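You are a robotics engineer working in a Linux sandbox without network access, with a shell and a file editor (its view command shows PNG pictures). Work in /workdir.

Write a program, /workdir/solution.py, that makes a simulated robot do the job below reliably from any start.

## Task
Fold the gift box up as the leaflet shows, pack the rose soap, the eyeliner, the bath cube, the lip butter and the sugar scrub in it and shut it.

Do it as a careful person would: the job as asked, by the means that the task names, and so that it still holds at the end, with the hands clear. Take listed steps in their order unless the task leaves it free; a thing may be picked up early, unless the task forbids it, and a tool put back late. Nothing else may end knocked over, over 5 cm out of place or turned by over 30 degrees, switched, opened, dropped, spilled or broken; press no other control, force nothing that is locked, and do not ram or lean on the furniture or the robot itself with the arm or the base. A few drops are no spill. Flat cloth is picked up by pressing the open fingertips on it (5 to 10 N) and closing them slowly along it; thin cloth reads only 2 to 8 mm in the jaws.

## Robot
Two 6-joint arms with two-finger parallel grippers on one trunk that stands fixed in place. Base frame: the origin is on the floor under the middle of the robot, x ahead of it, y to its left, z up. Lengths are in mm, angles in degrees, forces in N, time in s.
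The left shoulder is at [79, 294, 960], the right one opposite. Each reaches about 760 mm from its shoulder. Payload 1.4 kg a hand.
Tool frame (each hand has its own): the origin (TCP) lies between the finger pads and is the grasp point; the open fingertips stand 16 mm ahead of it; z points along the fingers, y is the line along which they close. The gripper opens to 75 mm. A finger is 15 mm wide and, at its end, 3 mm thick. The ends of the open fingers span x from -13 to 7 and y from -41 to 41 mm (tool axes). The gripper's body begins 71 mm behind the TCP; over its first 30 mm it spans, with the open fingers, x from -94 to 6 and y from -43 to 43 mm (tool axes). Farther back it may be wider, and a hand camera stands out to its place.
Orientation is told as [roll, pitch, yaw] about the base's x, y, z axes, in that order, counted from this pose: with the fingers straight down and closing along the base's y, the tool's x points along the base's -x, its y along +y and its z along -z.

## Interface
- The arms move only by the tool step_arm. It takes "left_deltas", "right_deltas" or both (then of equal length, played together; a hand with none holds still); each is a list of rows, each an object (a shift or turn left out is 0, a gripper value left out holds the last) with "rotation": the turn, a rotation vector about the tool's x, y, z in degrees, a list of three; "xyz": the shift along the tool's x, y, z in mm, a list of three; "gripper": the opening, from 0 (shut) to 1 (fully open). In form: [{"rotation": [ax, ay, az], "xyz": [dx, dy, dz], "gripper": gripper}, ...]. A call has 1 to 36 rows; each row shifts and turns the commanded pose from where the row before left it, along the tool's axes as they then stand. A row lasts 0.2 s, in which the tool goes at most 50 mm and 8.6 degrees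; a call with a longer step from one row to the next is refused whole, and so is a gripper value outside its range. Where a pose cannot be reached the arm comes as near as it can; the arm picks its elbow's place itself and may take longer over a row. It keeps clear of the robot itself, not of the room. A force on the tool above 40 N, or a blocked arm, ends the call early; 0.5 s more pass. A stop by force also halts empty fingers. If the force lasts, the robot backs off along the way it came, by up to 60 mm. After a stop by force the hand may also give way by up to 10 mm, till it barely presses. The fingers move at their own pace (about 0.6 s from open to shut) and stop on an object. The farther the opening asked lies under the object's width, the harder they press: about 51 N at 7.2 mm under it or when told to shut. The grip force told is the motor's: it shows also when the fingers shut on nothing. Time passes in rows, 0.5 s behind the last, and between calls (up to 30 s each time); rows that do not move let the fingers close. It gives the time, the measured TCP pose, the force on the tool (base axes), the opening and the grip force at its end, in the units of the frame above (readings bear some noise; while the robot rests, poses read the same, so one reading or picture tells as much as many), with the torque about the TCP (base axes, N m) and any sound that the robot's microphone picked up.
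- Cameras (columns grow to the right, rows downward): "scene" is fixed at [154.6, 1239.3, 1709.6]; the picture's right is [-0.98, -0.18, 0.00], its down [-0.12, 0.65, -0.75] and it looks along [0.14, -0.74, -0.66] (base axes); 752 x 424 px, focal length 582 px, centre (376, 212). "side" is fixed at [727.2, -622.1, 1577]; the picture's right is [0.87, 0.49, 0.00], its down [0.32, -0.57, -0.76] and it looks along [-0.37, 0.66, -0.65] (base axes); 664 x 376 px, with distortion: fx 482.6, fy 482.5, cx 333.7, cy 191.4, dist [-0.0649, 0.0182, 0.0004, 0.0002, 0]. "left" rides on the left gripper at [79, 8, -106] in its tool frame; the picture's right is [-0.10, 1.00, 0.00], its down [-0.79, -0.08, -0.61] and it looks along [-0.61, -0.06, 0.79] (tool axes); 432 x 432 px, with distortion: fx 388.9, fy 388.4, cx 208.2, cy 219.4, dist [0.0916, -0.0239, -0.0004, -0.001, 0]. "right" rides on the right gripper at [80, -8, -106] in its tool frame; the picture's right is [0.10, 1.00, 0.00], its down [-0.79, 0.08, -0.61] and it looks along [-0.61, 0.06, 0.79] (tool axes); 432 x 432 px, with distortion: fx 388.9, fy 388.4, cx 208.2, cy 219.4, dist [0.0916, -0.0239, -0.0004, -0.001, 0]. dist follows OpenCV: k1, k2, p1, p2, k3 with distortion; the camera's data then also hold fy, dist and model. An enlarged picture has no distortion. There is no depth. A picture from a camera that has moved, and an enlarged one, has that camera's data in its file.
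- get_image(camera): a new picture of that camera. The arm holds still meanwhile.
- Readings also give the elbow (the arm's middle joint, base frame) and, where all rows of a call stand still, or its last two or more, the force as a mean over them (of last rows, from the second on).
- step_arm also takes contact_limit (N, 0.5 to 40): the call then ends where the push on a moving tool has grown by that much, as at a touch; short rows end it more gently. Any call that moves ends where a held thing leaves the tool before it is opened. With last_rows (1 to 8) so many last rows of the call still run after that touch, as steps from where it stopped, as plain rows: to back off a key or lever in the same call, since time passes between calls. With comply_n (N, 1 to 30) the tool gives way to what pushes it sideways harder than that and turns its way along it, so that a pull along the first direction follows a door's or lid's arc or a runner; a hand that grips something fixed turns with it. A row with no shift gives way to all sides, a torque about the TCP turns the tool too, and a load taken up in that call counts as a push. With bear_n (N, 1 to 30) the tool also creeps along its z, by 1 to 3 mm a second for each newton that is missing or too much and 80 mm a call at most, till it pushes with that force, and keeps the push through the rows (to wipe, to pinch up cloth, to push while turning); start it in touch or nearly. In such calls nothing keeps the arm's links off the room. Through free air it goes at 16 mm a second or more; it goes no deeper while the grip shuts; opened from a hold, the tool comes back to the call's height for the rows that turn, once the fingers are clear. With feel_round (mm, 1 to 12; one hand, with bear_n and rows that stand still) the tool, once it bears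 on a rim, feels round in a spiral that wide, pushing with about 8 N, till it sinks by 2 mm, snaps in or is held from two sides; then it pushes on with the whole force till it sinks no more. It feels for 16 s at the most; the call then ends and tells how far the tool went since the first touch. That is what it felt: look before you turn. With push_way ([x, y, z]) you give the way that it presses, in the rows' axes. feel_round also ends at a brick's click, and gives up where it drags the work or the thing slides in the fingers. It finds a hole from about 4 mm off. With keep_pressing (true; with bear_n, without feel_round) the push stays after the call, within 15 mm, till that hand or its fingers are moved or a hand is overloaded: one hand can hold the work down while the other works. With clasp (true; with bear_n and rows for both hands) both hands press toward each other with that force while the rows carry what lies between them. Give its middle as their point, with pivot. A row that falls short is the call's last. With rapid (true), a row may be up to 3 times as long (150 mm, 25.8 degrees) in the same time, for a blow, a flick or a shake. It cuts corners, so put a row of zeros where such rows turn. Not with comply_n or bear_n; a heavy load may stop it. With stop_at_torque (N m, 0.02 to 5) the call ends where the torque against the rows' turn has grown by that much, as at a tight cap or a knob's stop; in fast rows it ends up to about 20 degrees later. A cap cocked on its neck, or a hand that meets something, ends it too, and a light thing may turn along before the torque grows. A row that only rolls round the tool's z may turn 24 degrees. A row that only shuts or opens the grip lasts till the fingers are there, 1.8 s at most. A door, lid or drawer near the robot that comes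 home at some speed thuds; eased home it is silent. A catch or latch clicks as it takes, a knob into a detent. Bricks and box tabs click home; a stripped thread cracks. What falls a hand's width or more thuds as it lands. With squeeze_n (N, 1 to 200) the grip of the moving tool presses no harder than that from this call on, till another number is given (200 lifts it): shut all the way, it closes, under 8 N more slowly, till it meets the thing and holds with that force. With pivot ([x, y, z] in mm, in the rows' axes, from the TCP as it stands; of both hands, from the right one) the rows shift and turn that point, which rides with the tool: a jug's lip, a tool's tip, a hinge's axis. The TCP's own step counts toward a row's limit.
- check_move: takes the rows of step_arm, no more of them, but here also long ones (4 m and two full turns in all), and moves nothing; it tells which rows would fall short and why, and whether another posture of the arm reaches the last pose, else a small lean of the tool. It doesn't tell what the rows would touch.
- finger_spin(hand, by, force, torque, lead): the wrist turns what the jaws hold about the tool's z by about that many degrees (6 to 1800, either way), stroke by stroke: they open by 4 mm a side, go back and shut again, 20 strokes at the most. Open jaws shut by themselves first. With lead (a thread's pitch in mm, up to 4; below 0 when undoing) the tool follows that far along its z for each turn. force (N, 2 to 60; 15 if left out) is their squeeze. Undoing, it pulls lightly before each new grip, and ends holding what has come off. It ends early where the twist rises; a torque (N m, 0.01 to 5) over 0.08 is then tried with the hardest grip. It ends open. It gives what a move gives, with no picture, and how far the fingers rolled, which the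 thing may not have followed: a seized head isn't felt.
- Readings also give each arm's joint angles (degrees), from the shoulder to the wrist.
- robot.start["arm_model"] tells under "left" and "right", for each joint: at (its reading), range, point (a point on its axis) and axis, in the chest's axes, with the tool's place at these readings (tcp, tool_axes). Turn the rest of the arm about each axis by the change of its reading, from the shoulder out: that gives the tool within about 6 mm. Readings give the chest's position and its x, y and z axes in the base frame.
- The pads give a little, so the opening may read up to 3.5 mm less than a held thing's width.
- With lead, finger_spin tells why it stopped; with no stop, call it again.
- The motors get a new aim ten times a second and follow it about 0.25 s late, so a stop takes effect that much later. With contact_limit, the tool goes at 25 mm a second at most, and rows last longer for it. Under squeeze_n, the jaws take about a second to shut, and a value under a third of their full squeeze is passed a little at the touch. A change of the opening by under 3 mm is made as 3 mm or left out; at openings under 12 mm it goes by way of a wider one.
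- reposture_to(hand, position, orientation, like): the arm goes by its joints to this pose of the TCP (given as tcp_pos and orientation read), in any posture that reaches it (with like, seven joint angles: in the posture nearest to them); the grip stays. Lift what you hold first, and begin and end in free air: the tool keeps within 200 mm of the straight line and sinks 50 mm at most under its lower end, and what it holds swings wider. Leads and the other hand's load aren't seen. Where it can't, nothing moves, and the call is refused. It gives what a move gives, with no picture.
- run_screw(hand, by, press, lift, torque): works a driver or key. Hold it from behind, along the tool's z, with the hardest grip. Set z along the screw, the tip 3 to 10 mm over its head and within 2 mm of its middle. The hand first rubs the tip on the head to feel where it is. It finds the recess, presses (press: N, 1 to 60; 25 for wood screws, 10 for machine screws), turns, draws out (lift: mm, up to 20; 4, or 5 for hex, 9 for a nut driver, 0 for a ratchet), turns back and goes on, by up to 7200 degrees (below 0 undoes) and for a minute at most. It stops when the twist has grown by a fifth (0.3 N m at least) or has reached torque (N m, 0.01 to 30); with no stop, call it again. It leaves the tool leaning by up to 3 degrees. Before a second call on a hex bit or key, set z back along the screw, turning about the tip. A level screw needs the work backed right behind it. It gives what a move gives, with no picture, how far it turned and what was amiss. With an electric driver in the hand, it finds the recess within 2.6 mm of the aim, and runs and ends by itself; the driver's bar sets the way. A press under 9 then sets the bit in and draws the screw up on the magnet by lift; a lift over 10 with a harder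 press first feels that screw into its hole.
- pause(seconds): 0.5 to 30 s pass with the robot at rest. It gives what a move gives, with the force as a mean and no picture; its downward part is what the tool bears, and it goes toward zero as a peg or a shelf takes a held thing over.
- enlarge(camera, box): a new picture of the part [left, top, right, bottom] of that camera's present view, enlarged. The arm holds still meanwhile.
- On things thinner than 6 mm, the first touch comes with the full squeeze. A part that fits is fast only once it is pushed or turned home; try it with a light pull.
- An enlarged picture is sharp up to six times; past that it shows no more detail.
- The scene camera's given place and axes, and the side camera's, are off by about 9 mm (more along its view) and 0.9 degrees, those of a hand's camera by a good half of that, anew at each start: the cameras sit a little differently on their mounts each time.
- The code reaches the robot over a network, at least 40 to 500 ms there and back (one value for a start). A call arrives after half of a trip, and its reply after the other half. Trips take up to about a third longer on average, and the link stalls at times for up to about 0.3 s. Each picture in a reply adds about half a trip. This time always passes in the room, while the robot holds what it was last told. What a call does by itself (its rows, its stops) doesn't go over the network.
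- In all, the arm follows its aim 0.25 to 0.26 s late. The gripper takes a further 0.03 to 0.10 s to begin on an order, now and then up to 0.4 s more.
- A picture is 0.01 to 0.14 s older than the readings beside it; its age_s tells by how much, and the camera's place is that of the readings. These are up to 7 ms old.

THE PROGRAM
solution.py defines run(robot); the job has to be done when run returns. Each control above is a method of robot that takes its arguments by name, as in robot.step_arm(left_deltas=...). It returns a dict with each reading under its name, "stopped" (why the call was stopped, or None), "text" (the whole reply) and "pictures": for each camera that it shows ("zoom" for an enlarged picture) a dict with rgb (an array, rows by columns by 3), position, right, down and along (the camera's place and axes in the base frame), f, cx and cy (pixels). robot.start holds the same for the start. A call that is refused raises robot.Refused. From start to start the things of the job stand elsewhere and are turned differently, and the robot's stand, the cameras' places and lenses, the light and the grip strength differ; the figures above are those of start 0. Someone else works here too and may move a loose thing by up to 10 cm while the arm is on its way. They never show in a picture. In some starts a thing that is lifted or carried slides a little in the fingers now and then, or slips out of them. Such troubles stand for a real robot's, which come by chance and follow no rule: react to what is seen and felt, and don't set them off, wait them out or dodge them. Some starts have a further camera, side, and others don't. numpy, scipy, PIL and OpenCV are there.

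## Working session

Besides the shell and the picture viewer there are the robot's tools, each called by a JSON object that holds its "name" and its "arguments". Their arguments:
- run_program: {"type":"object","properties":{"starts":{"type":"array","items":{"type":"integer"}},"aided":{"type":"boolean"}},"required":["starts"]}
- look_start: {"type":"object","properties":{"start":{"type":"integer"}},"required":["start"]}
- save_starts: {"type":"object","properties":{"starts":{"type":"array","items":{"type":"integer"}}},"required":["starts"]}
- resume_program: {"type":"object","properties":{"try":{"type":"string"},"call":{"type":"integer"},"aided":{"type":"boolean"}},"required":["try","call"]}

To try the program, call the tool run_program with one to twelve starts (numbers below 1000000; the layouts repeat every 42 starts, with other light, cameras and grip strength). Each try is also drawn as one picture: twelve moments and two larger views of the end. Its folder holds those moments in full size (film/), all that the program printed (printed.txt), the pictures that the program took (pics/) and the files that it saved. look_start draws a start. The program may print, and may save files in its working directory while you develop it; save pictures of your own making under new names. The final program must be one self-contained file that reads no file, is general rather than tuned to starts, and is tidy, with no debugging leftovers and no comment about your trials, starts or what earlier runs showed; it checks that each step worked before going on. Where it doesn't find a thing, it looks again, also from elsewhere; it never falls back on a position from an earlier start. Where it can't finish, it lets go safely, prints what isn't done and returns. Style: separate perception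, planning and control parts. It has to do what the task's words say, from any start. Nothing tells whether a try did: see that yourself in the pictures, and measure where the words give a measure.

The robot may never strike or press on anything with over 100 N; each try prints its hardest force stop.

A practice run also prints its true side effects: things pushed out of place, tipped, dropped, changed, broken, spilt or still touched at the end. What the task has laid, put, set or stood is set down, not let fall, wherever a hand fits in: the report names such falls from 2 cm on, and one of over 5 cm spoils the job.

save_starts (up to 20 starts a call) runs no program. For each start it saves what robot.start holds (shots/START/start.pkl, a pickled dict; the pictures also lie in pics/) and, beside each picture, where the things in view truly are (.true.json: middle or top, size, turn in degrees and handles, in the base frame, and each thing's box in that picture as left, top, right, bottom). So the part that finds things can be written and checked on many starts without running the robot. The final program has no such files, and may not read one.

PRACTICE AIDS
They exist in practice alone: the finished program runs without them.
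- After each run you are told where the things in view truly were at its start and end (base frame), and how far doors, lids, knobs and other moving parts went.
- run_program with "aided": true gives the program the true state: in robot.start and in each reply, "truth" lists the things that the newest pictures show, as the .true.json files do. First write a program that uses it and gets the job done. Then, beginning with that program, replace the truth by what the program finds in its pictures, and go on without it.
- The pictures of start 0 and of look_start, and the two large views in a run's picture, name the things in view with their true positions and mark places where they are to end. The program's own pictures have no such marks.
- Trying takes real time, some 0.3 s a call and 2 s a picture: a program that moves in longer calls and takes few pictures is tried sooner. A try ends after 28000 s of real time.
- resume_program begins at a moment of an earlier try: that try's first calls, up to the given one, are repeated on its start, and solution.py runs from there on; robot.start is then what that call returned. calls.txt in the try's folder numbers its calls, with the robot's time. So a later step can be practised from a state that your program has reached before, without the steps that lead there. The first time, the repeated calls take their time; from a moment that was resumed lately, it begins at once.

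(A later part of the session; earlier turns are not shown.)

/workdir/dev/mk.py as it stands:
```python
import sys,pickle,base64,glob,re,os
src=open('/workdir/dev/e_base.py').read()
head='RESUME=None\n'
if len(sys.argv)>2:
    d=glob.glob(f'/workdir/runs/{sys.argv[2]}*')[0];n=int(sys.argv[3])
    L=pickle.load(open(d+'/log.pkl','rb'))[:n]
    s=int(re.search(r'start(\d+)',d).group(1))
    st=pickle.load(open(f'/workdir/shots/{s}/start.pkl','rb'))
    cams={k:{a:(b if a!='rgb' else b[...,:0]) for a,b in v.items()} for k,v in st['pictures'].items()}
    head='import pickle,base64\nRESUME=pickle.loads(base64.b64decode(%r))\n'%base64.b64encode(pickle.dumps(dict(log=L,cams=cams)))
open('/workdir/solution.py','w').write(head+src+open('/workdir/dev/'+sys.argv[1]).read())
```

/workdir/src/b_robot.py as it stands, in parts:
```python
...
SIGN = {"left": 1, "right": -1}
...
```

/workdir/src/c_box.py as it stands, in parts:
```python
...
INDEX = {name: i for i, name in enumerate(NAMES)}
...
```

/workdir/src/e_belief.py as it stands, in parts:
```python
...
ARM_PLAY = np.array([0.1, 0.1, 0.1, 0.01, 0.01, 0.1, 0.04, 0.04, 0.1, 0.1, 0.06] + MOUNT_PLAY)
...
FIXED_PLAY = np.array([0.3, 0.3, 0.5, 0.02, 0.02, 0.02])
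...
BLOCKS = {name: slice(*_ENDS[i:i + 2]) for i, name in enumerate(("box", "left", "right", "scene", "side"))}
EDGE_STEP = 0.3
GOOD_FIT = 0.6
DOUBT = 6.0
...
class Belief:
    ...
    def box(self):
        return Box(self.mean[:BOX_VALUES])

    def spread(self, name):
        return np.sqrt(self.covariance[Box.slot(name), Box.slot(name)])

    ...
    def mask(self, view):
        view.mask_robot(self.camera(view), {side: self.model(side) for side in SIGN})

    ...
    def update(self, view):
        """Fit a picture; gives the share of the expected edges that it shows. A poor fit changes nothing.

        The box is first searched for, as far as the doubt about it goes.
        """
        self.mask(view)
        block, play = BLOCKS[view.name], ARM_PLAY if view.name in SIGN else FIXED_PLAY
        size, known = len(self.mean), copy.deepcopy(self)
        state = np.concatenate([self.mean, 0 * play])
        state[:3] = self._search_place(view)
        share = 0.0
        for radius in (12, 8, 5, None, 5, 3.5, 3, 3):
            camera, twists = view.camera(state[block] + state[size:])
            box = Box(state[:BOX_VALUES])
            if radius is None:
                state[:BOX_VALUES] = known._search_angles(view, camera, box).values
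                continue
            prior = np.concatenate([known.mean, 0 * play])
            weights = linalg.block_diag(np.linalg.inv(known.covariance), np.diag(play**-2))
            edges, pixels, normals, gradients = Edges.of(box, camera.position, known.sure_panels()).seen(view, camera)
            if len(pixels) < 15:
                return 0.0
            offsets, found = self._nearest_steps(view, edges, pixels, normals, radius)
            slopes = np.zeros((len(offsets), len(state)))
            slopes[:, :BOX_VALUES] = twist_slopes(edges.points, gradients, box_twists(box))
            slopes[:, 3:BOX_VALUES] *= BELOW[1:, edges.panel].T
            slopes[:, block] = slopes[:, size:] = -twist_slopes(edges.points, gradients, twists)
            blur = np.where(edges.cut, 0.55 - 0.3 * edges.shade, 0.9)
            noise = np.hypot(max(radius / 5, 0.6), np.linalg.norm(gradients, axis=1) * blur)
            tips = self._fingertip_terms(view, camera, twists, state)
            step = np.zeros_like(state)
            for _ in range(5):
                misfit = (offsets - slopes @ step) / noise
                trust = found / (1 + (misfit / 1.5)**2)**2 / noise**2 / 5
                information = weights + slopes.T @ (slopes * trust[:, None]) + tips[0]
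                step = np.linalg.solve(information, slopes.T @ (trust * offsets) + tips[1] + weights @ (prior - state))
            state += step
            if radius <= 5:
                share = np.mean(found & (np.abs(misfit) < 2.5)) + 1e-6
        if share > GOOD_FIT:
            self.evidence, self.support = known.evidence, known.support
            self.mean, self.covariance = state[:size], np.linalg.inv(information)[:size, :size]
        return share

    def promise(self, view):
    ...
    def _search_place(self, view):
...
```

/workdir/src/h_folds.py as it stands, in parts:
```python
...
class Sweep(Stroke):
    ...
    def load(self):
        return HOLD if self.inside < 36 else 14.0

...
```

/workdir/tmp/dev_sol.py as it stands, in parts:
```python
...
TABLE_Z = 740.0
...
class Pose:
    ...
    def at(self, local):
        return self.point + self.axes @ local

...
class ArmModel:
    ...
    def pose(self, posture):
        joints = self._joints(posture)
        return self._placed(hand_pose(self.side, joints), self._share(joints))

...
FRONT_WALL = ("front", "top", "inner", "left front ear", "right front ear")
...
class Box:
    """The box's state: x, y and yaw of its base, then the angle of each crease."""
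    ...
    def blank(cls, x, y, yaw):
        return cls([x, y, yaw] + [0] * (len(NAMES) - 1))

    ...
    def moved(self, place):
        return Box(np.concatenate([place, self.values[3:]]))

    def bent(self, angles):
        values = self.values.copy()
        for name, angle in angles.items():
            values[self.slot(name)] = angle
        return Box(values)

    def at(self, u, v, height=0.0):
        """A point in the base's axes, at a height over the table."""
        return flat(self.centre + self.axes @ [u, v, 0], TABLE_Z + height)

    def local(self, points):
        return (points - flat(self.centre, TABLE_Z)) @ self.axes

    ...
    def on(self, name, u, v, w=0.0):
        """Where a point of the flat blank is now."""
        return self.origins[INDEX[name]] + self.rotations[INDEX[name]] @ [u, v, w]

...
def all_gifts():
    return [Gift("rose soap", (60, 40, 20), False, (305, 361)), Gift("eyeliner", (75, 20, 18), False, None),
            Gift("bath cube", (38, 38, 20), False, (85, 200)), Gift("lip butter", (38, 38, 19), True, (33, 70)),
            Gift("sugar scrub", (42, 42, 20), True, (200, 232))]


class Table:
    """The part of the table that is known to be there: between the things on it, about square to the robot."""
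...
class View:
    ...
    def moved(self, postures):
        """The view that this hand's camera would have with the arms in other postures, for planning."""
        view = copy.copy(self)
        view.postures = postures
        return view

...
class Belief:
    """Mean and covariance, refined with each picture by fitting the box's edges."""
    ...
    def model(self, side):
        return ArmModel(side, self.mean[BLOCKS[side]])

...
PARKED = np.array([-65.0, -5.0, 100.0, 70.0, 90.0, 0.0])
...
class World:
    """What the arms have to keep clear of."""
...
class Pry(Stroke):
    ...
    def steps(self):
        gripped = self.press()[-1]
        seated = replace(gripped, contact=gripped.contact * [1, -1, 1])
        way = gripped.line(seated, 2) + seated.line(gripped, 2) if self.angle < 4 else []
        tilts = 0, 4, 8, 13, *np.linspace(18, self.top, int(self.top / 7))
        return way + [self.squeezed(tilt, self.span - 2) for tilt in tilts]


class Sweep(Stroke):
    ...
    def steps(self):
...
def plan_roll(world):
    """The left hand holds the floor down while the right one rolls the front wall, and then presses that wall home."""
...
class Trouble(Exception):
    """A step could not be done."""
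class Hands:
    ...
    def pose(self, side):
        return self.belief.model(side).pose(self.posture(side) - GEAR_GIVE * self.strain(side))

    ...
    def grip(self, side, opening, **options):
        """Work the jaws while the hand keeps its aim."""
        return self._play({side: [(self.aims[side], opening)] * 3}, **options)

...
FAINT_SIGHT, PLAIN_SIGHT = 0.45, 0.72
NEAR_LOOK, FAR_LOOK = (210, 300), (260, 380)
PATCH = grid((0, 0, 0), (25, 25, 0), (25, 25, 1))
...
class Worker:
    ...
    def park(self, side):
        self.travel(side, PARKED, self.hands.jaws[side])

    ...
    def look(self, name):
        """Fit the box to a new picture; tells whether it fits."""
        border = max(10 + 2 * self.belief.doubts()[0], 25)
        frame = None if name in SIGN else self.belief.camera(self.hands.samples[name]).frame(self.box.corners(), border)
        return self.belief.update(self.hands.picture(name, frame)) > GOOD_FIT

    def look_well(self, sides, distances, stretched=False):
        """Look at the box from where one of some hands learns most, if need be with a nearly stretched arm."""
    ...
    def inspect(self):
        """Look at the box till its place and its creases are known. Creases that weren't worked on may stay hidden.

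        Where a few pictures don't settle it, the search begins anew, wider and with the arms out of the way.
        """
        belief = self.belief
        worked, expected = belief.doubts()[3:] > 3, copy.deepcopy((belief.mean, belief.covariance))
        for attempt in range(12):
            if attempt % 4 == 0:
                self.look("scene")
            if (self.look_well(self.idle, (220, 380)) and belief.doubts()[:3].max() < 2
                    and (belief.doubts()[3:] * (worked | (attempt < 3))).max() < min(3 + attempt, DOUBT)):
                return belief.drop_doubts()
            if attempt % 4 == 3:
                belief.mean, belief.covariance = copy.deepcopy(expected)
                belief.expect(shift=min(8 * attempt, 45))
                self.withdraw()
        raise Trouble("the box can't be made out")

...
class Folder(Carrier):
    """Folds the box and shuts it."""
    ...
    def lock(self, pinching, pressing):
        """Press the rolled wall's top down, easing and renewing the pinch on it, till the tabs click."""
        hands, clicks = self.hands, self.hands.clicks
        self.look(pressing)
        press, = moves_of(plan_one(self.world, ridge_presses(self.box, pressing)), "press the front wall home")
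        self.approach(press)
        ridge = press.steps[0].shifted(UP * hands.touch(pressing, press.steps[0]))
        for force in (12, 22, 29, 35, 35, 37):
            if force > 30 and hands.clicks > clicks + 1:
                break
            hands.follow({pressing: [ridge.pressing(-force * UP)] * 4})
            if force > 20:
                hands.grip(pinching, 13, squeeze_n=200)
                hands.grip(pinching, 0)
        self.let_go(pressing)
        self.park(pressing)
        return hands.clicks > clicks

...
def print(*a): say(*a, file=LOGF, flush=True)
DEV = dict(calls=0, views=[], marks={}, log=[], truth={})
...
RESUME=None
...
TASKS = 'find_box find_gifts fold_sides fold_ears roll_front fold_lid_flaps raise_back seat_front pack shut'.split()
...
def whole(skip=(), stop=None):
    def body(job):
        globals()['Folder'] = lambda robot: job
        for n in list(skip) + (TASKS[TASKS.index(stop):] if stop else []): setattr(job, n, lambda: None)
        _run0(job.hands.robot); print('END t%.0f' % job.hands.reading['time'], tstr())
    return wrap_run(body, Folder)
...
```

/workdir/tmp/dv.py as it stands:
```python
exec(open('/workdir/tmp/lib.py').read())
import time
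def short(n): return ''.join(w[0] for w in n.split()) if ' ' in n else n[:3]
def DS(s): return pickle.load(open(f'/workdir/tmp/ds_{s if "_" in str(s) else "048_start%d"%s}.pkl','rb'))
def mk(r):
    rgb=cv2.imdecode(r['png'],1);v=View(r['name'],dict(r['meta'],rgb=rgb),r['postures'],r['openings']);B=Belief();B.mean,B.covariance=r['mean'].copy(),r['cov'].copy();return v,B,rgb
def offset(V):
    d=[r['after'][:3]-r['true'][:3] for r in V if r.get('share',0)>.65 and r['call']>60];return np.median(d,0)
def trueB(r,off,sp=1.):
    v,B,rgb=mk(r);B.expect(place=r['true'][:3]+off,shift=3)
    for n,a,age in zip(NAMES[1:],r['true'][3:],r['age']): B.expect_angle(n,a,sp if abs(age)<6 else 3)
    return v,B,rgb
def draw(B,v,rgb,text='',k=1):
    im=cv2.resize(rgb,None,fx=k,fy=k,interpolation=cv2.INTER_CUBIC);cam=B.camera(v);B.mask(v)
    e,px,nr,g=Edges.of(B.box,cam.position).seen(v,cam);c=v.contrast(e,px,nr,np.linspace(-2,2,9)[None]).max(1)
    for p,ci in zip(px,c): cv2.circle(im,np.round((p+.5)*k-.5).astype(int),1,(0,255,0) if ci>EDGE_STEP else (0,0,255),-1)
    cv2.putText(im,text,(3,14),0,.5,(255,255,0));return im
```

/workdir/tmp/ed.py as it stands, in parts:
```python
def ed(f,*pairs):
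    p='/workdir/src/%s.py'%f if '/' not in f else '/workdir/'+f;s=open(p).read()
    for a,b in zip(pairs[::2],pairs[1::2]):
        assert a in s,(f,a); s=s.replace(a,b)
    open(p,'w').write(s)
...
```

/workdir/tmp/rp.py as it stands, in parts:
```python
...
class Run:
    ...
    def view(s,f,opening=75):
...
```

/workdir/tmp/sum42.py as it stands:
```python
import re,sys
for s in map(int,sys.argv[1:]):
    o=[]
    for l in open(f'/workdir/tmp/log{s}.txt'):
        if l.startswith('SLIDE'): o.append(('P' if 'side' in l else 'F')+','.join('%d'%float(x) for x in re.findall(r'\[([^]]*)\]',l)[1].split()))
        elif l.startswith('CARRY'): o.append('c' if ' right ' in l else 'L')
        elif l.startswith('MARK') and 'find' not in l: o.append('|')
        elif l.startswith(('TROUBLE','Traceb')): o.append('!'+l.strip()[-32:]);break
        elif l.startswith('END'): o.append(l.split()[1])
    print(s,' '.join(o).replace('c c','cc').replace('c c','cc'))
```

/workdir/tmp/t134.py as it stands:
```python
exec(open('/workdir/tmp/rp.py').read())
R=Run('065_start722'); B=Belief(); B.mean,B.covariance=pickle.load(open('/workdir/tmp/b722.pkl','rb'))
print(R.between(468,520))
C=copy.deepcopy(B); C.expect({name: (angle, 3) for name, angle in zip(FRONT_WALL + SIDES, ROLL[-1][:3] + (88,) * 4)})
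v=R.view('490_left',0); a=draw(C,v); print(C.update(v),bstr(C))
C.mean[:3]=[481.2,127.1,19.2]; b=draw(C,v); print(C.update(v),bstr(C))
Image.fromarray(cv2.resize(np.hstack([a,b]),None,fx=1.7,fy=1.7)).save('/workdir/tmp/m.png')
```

View /workdir/tmp/m.png

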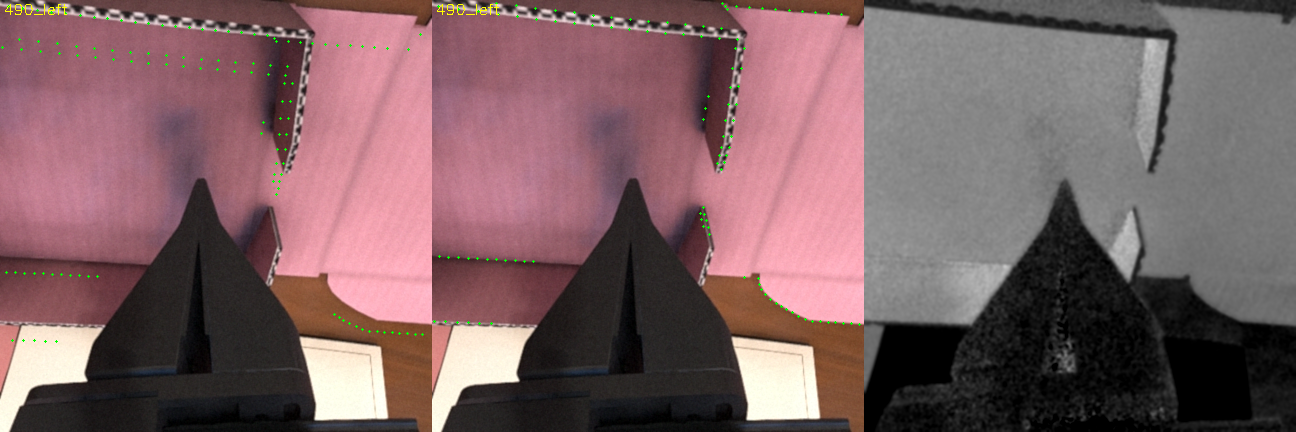

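```bash
cd /workdir; cat tmp/lib.py; cat tmp/ed.py; sed -n 1,60p tmp/t54.py; nproc; ls -la runs/063_start659/dev.pkl
```

```text
import glob,pickle,sys
for f in sorted(glob.glob('/workdir/src/[a-y]_*.py')): exec(compile(open(f).read(),f,'exec'))
from PIL import Image
np.set_printoptions(precision=1,suppress=True,linewidth=200)
def start(s): return pickle.load(open(f'/workdir/shots/{s}/start.pkl','rb'))
def truth(s):
    import json
    T={}
    for f in glob.glob(f'/workdir/shots/{s}/pics/*.true.json'):
        for t in json.load(open(f))['things']: T[t['name']]=t
    return T
def montage(ims,cols,out='/workdir/tmp/m.png'):
    h=max(i.shape[0] for i in ims);w=max(i.shape[1] for i in ims);M=np.zeros((h*((len(ims)+cols-1)//cols),w*cols,3),np.uint8)
    for k,i in enumerate(ims): M[k//cols*h:k//cols*h+i.shape[0],k%cols*w:k%cols*w+i.shape[1]]=i
    Image.fromarray(M).save(out)
def ed(f,*pairs):
    p='/workdir/src/%s.py'%f if '/' not in f else '/workdir/'+f;s=open(p).read()
    for a,b in zip(pairs[::2],pairs[1::2]):
        assert a in s,(f,a); s=s.replace(a,b)
    open(p,'w').write(s)
def between(f,a,b,new):
    p='/workdir/src/%s.py'%f if '/' not in f else '/workdir/'+f;s=open(p).read();i=s.index(a);j=s.index(b,i) if b else len(s)
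    open(p,'w').write(s[:i]+new+s[j:])
# replay inspections with the recorded views: prior = true state before + what expect() gave
exec(open('/workdir/tmp/dv.py').read())
import os
from multiprocessing import Pool
def groups(s):
    V=DS(s);off=offset(V);G={}
    for r in V:
        if 'gift' not in r and r['group']: G.setdefault(r['group'],[]).append(r)
    return G,off
def truth_of(g):
    age=np.abs([r['age'] for r in g]);i=age.argmin(0);return np.r_[g[0]['true'][:3],[g[k]['true'][3+j] for j,k in enumerate(i)]],age.min(0)
def prior(g,prev):
    _,B,_=mk(g[0]);T,age=truth_of(g)
    for n in NAMES[1:]:
        j=Box.slot(n)
        if B.spread(n)<2 and prev is not None and abs(B.mean[j]-prev[j])>3: B.mean[j]=prev[j]
    return B,T,age
def one(a):
    s,key,g,prev,off=a;B,T,age=prior(g,prev);doubt=[n for n in NAMES[1:] if B.spread(n)>DOUBT];sh=[];t=time.time()
    for k,r in enumerate(g):
        v,_,_=mk(r)
        if v.name=='scene' and k: B.expect(shift=4*k)
        sh.append(B.update(v))
        if k and sh[-1]>GOOD_FIT and B.doubts()[:3].max()<2 and B.doubts().max()<3+k-1: done=True;break
    else: done=False
    e=B.mean[:BOX_VALUES]-T;e[:3]-=off
    bad={short(n)+'*'*(n in doubt):'%d%+d/%d'%(T[Box.slot(n)],e[Box.slot(n)],B.spread(n)) for n in NAMES[1:] if (abs(e[Box.slot(n)])>5 and age[INDEX[n]-1]<4 and n not in('top','inner')) or B.spread(n)>DOUBT}
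    return s,key,len(sh),len(g),done,np.round(sh,2),e[:3],bad,time.time()-t,[e[Box.slot(n)] for n in doubt if B.spread(n)<DOUBT]
if __name__=='__main__':
    A=[]
    for s in [int(x) if x.isdigit() else x for x in sys.argv[1:]] or (41,1,18,21,12):
        G,off=groups(s);prev=None
        for key,g in G.items():
            if key>int(os.environ.get("FROM",0)): A.append((s,key,g,prev,off))
            prev=truth_of(g)[0]
    R=Pool(2).map(one,A,1)
    for r in R:
        if r[7] or not r[4] or np.abs(r[6]).max()>4: print(r[0],r[1],'%d/%d'%r[2:4],'ok' if r[4] else 'OPEN',' '.join('%d'%(100*x) for x in r[5][:7]),r[6].astype(int),str(r[7]).replace("'",''))
    print(len(R),'open',sum(not r[4] for r in R),'wrong',sum(r[4] and bool(r[7]) for r in R),'time',np.percentile([r[8] for r in R],(50,90)),'err',np.percentile(np.abs(sum((r[9] for r in R),[])),(50,90)),'share',np.percentile(np.concatenate([r[5] for r in R if r[4]])*100,(2,10,50)))
2
-rw-r--r-- 1 agent agent 52455941 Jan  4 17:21 runs/063_start659/dev.pkl
```

```bash
cd /workdir; cat tmp/dv.py; diff -r src tmp/src_run064
```

```text
exec(open('/workdir/tmp/lib.py').read())
import time
def short(n): return ''.join(w[0] for w in n.split()) if ' ' in n else n[:3]
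def DS(s): return pickle.load(open(f'/workdir/tmp/ds_{s if "_" in str(s) else "048_start%d"%s}.pkl','rb'))
def mk(r):
    rgb=cv2.imdecode(r['png'],1);v=View(r['name'],dict(r['meta'],rgb=rgb),r['postures'],r['openings']);B=Belief();B.mean,B.covariance=r['mean'].copy(),r['cov'].copy();return v,B,rgb
def offset(V):
    d=[r['after'][:3]-r['true'][:3] for r in V if r.get('share',0)>.65 and r['call']>60];return np.median(d,0)
def trueB(r,off,sp=1.):
    v,B,rgb=mk(r);B.expect(place=r['true'][:3]+off,shift=3)
    for n,a,age in zip(NAMES[1:],r['true'][3:],r['age']): B.expect_angle(n,a,sp if abs(age)<6 else 3)
    return v,B,rgb
def draw(B,v,rgb,text='',k=1):
    im=cv2.resize(rgb,None,fx=k,fy=k,interpolation=cv2.INTER_CUBIC);cam=B.camera(v);B.mask(v)
    e,px,nr,g=Edges.of(B.box,cam.position).seen(v,cam);c=v.contrast(e,px,nr,np.linspace(-2,2,9)[None]).max(1)
    for p,ci in zip(px,c): cv2.circle(im,np.round((p+.5)*k-.5).astype(int),1,(0,255,0) if ci>EDGE_STEP else (0,0,255),-1)
    cv2.putText(im,text,(3,14),0,.5,(255,255,0));return im
diff -r src/e_belief.py tmp/src_run064/e_belief.py
18,19c18,19
< # The angles that are tried for a crease. A low wall shows little by itself, so it is tried with what hangs on it.
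< SWEEPS = {("front", "inner"): grid((48, 60), (48, 60), (3, 2)),
---
> # The angles that are tried for a crease. The low back wall shows little by itself, so it is tried with the lid.
> SWEEPS = {("front",): grid([50], [50], [1.5]),
213c213
<             if self.spread(first) <= DOUBT:
---
>             if max(map(self.spread, names)) <= DOUBT:
```

```bash
cd /workdir; python3 - <<'E'
exec(open('tmp/ed.py').read())
ed('e_belief','''        The box is first searched for, as far as the doubt about it goes.
        """
        self.mask(view)
        block, play = BLOCKS[view.name], ARM_PLAY if view.name in SIGN else FIXED_PLAY
        size, known = len(self.mean), copy.deepcopy(self)
        state = np.concatenate([self.mean, 0 * play])
        state[:3] = self._search_place(view)
        share = 0.0
''','''        The box is first searched for, as far as the doubt about it goes. As that search may take the wrong edge,
        a fit that isn't plain is also tried from where the box was expected.
        """
        self.mask(view)
        found, expected = self._search_place(view), self.box.place
        fits = [self._fit(view, found)]
        if fits[0][0] < PLAIN_FIT and np.any(found != expected):
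            fits.append(self._fit(view, expected))
        share, fitted = max(fits, key=lambda fit: fit[0])
        if share > GOOD_FIT:
            vars(self).update(vars(fitted))
        return share

    def _fit(self, view, place):
        """Draw the edges to a picture, starting with the box at a place; gives the share shown and the new belief."""
        block, play = BLOCKS[view.name], ARM_PLAY if view.name in SIGN else FIXED_PLAY
        size, known = len(self.mean), copy.deepcopy(self)
        state = np.concatenate([place, self.mean[3:], 0 * play])
''','''                return 0.0
            offsets''','''                return 0.0, self
            offsets''','''            if radius <= 5:
                share = np.mean(found & (np.abs(misfit) < 2.5)) + 1e-6
        if share > GOOD_FIT:
            self.evidence, self.support = known.evidence, known.support
            self.mean, self.covariance = state[:size], np.linalg.inv(information)[:size, :size]
        return share
''','''        known.mean, known.covariance = state[:size], np.linalg.inv(information)[:size, :size]
        return np.mean(found & (np.abs(misfit) < 2.5)), known
''','GOOD_FIT = 0.6','GOOD_FIT, PLAIN_FIT = 0.6, 0.8')
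E
cat > tmp/t136.py <<'E'
exec(open('/workdir/tmp/dv.py').read())
from multiprocessing import Pool
def tp(r):
    g=r['truth'].get('gift box'); return np.array([*g['centre'][:2],g['yaw']]), r['call']-g['call']
def one(d):
    V=[r for r in pickle.load(open(d+'/dev.pkl','rb'))['views'] if 'share' in r and r['call']>45]
    off=np.median([r['after'][:3]-tp(r)[0] for r in V if r['share']>.8],0); out=[]
    for r in V:
        if not 0<r['share']<0.8: continue
        v,B,_=mk(r); B.mask(v); p=B._search_place(v)
        if np.all(p==B.box.place): continue
        s,F=B._fit(v,B.box.place); T,age=tp(r)
        if s>max(r['share']+0.02,0.6):
            ang={short(n):int(F.box[n]-t['now']) for n,t in r['truth'].items() if 'now' in t and n in INDEX and t['call']==r['call'] and abs(F.box[n]-t['now'])>7 and F.spread(n)<6}
            out.append('%s #%d %s grp%d %.2f->%.2f prior %s old %s new %s age%d %s'%(d[5:],r['call'],r['name'],bool(r['group']),r['share'],s,(B.box.place-T-off).astype(int),(r['after'][:3]-T-off).astype(int),(F.box.place-T-off).astype(int),age,ang))
    return len(V),sum(0<r['share']<.6 for r in V),out
R=Pool(2).map(one,sorted(sum((glob.glob(f'runs/{r}_*') for r in sys.argv[1:]),[])),1)
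print(sum(r[0] for r in R),sum(r[1] for r in R)); print('\n'.join(sum((r[2] for r in R),[])))
E
time OMP_NUM_THREADS=1 OPENBLAS_NUM_THREADS=1 python3 tmp/t136.py 061 062 063 | cut -c1-200 | head -70
```

```text
4068 79
061_start516 #238 scene grp1 0.62->0.80 prior [0 0 0] old [-1 -7  0] new [0 0 0] age0 {}
061_start518 #610 scene grp1 0.62->0.82 prior [0 0 0] old [-1  0  0] new [-1  4  0] age0 {}
061_start518 #630 scene grp1 0.63->0.82 prior [-1  0  0] old [-1  0  0] new [-1  3  0] age0 {}
061_start521 #115 right grp1 0.63->0.86 prior [0 0 0] old [0 0 0] new [0 0 0] age0 {}
061_start521 #215 right grp1 0.41->0.62 prior [0 0 0] old [0 0 0] new [0 0 0] age0 {}
061_start527 #91 right grp1 0.47->0.80 prior [-2  1  0] old [-2  1  0] new [-2  0  0] age0 {}
061_start530 #343 scene grp1 0.59->0.80 prior [-3 -2  0] old [-3 -2  0] new [-1  0  0] age0 {}
061_start530 #345 right grp1 0.73->0.81 prior [-3 -2  0] old [ 0 -8  0] new [0 0 0] age0 {}
062_start547 #278 right grp1 0.71->0.79 prior [0 0 0] old [0 0 0] new [0 0 0] age0 {}
062_start554 #270 scene grp1 0.62->0.78 prior [1 0 0] old [ -1 -12   0] new [1 1 0] age0 {'inn': 11}
062_start554 #315 right grp1 0.50->0.66 prior [ 1 -6  0] old [ 1 -6  0] new [1 0 0] age0 {'inn': 8}
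062_start556 #674 left grp1 0.60->0.69 prior [-2 24  0] old [-2 24  0] new [-5 22  0] age0 {'top': 19}
062_start584 #156 right grp1 0.63->1.00 prior [0 0 0] old [0 0 0] new [0 0 0] age0 {}
063_start630 #625 left grp1 0.69->0.87 prior [ 3  1 -1] old [0 4 0] new [ 2 -1  0] age0 {'top': 10, 'inn': -9}
real	1m14.430s
user	2m17.425s
sys	0m1.923s
```

```bash
cd /workdir; python3 - <<'E'
exec(open('tmp/ed.py').read())
ed('e_belief','''        fits = [self._fit(view, found)]
        if fits[0][0] < PLAIN_FIT and np.any(found != expected):
            fits.append(self._fit(view, expected))
        share, fitted = max(fits, key=lambda fit: fit[0])
''','''        share, fitted = self._fit(view, found)
        if share < PLAIN_FIT and np.any(found != expected) and (other := self._fit(view, expected))[0] > PLAIN_FIT:
            share, fitted = other
''','GOOD_FIT, PLAIN_FIT = 0.6, 0.8','GOOD_FIT, PLAIN_FIT = 0.6, 0.75')
ed('m_job','''        self.look(pressing)
        press, =''','''        if not self.look(pressing):
            self.look_well([pressing], BOX_LOOK)
        press, =''','NEAR_LOOK, FAR_LOOK = (210, 300), (260, 380)','NEAR_LOOK, FAR_LOOK, BOX_LOOK = (210, 300), (260, 380), (220, 380)',
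'self.look_well(self.idle, (220, 380))','self.look_well(self.idle, BOX_LOOK)')
E
python3 tmp/t134.py
cat > dev2/x12.py <<'E'
VERBOSE = 1
_lock0, _work0, _roll0 = Folder.lock, Folder.work, Folder.roll_front
ST = dict(n=0, w=0, on=False)
def flavour():
    p = DEV['start']['left_tcp_pos']
    return 'none' if abs(p[0] - 304.3) + abs(p[1] - 251.2) < 1 else 'cut' if int(p[0] * 10) % 4 == 0 else 'nopress'
def _lock(job, pinching, pressing):
    ST['n'] += 1
    if ST['n'] > 1 or flavour() != 'nopress': return _lock0(job, pinching, pressing)
    print('FORCED nopress', job.look_well([pressing], BOX_LOOK))
    for _ in range(2): job.hands.grip(pinching, 13, squeeze_n=200); job.hands.grip(pinching, 0)
    job.park(pressing)
    return False
def _work(job, ways, **o):
    if o.get('squeeze_n') == 30 and flavour() == 'cut':
        ST['w'] += 1
        if ST['w'] == 8 + int(DEV['start']['left_tcp_pos'][1] * 10) % 4: print('FORCED cut', ST['w']); raise Trouble('forced')
    return _work0(job, ways, **o)
Folder.lock, Folder.work = _lock, _work
run = whole(TASKS[:4] if RESUME else (), stop='fold_lid_flaps')
E
cat tmp/all42.sh; cat tmp/chk.sh; cp solution.py tmp/solution_run064.py; python3 dev2/mk.py x12.py; cp solution.py tmp/dev_sol.py
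```

```text
['468_right', '490_left', '516_zoom', '518_left', '520_right']
0.9074074074074074 [474.4 128.1  19.2] fro=90~3 top=58~3 inn=120~3 rs=90~1 ls=91~0 rfe=88~3 lfe=88~3 rbe=79~1 lbe=84~1
0.30952380952380953 [481.2 127.1  19.2] fro=90~3 top=58~3 inn=120~3 rs=90~1 ls=91~0 rfe=88~3 lfe=88~3 rbe=79~1 lbe=84~1
cd /workdir; for s in "$@"; do echo $s; done | OMP_NUM_THREADS=1 xargs -P2 -I{} python3 tmp/fake.py {} q >/dev/null 2>&1
for d in /workdir/runs/$1_*; do echo == $(basename $d); grep -h "TROUBLE\|STOP\|Not done\|Traceback\|thud\|WRONG" $d/log.txt $d/printed.txt | grep -v "left the tool" | cut -c1-170 | awk '!s[$0]++'; grep "MARK shut" $d/log.txt | cut -c1-220; done
```

```bash
cd /workdir; cat > tmp/t137.py <<'E'
exec(open('/workdir/tmp/rp.py').read())
B=Belief(); B.mean,B.covariance=pickle.load(open('/workdir/tmp/b722.pkl','rb')); leaf,=pickle.load(open('/workdir/tmp/l722.pkl','rb'))
gifts=all_gifts()
for g,p in zip(gifts,[(267,-46,-95),(350,-86,-57),(546,-101,-149),(448,-103,0),(264,-140,0)]): g.found(np.array(p,float),TABLE_Z)
import time
for ang in ((53,29,84),(50,8,30),(50,5,50),(48,10,70)):
  for place in ((481,127,19),(400,170,0)):
    box=B.box.bent(dict(zip(FRONT_WALL,ang))).moved(np.array(place,float))
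    W=World(box,leaf,[],{k:B.model(k) for k in SIGN},{k:PARKED for k in SIGN},{k:75 for k in SIGN},{k:0 for k in SIGN},Table(Box.blank(396,254,41),leaf,gifts))
    t=time.time(); P=plan_roll(W); print(ang,place,'%.0f'%P.cost,'%.1fs'%(time.time()-t), box.local(box.on('inner',0,-197.4)))
    if P.moves and place[0]==400:
        for s in P.moves[1].steps[:7]: print('   ',box.local(s.pose.at(s.contact)),box.local(s.pose.at(s.contact*[1,-1,1])),s.opening)
E
python3 tmp/t137.py; SOL=/workdir/tmp/dev_sol.py timeout 300 bash tmp/all42.sh 504 505; python3 tmp/sum42.py 504 505 | cut -c1-250
```

```text
(53, 29, 84) (481, 127, 19) 31 1.0s [ -0.  -69.8  62.9]
(53, 29, 84) (400, 170, 0) 23 0.6s [  0.  -69.8  62.9]
    [ -50.  -138.7   63.3] [ -50.  -171.2   30.7] 46
    [-50.  -98.7  63.3] [ -50.  -131.2   30.7] 46
    [-50. -81.  72.] [ -50.  -113.5   39.5] 46
    [-50. -57.  74.] [-50.  -89.5  41.5] 46
    [-50. -47.  63.] [-50.  -89.7  45.8] 46
    [-50.  -55.9  36.5] [ -50.  -101.9   36.5] 46
    [-50.  -62.8  26.3] [-50.  -98.8  26.3] 36
(50, 8, 30) (481, 127, 19) 32 1.1s [  -0.  -126.    98.9]
(50, 8, 30) (400, 170, 0) 23 0.7s [   0.  -126.    98.9]
    [ -50. -186.   28.] [ -50. -186.   28.] 0
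    [ -50. -168.   28.] [ -50. -168.   28.] 0
    [ -50. -168.   28.] [ -50. -168.   28.] 0
    [ -50.  -134.3   69.7] [ -50.  -134.3   69.7] 0
    [ -50.  -108.9   85. ] [ -50.  -108.9   85. ] 0
    [-50.  -83.   89.6] [-50.  -83.   89.6] 0
    [-50.  -65.2  83. ] [-50.  -90.8  78.5] 26
(50, 5, 50) (481, 127, 19) 31 1.0s [  -0.  -111.2   97. ]
(50, 5, 50) (400, 170, 0) 23 0.6s [   0.  -111.2   97. ]
    [ -50.  -160.3   75. ] [ -50.  -192.8   42.5] 46
    [ -50.  -120.3   75. ] [ -50.  -152.8   42.5] 46
    [-50. -81.  72.] [ -50.  -113.5   39.5] 46
    [-50. -57.  74.] [-50.  -89.5  41.5] 46
    [-50. -47.  63.] [-50.  -89.7  45.8] 46
    [-50.  -55.9  36.5] [ -50.  -101.9   36.5] 46
    [-50.  -62.8  26.3] [-50.  -98.8  26.3] 36
(48, 10, 70) (481, 127, 19) 31 1.0s [  0.  -94.1  86.9]
(48, 10, 70) (400, 170, 0) 23 0.6s [  0.  -94.1  86.9]
    [ -50.  -153.4   70.7] [ -50.  -185.9   38.1] 46
    [ -50.  -113.4   70.7] [ -50.  -145.9   38.1] 46
    [-50. -81.  72.] [ -50.  -113.5   39.5] 46
    [-50. -57.  74.] [-50.  -89.5  41.5] 46
    [-50. -47.  63.] [-50.  -89.7  45.8] 46
    [-50.  -55.9  36.5] [ -50.  -101.9   36.5] 46
    [-50.  -62.8  26.3] [-50.  -98.8  26.3] 36
504 | cc P415,90,20 | !TROUBLE 245 forced
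505 cc P495,180,20 | c P495,90,-20 | P475,180,0 | t548
```

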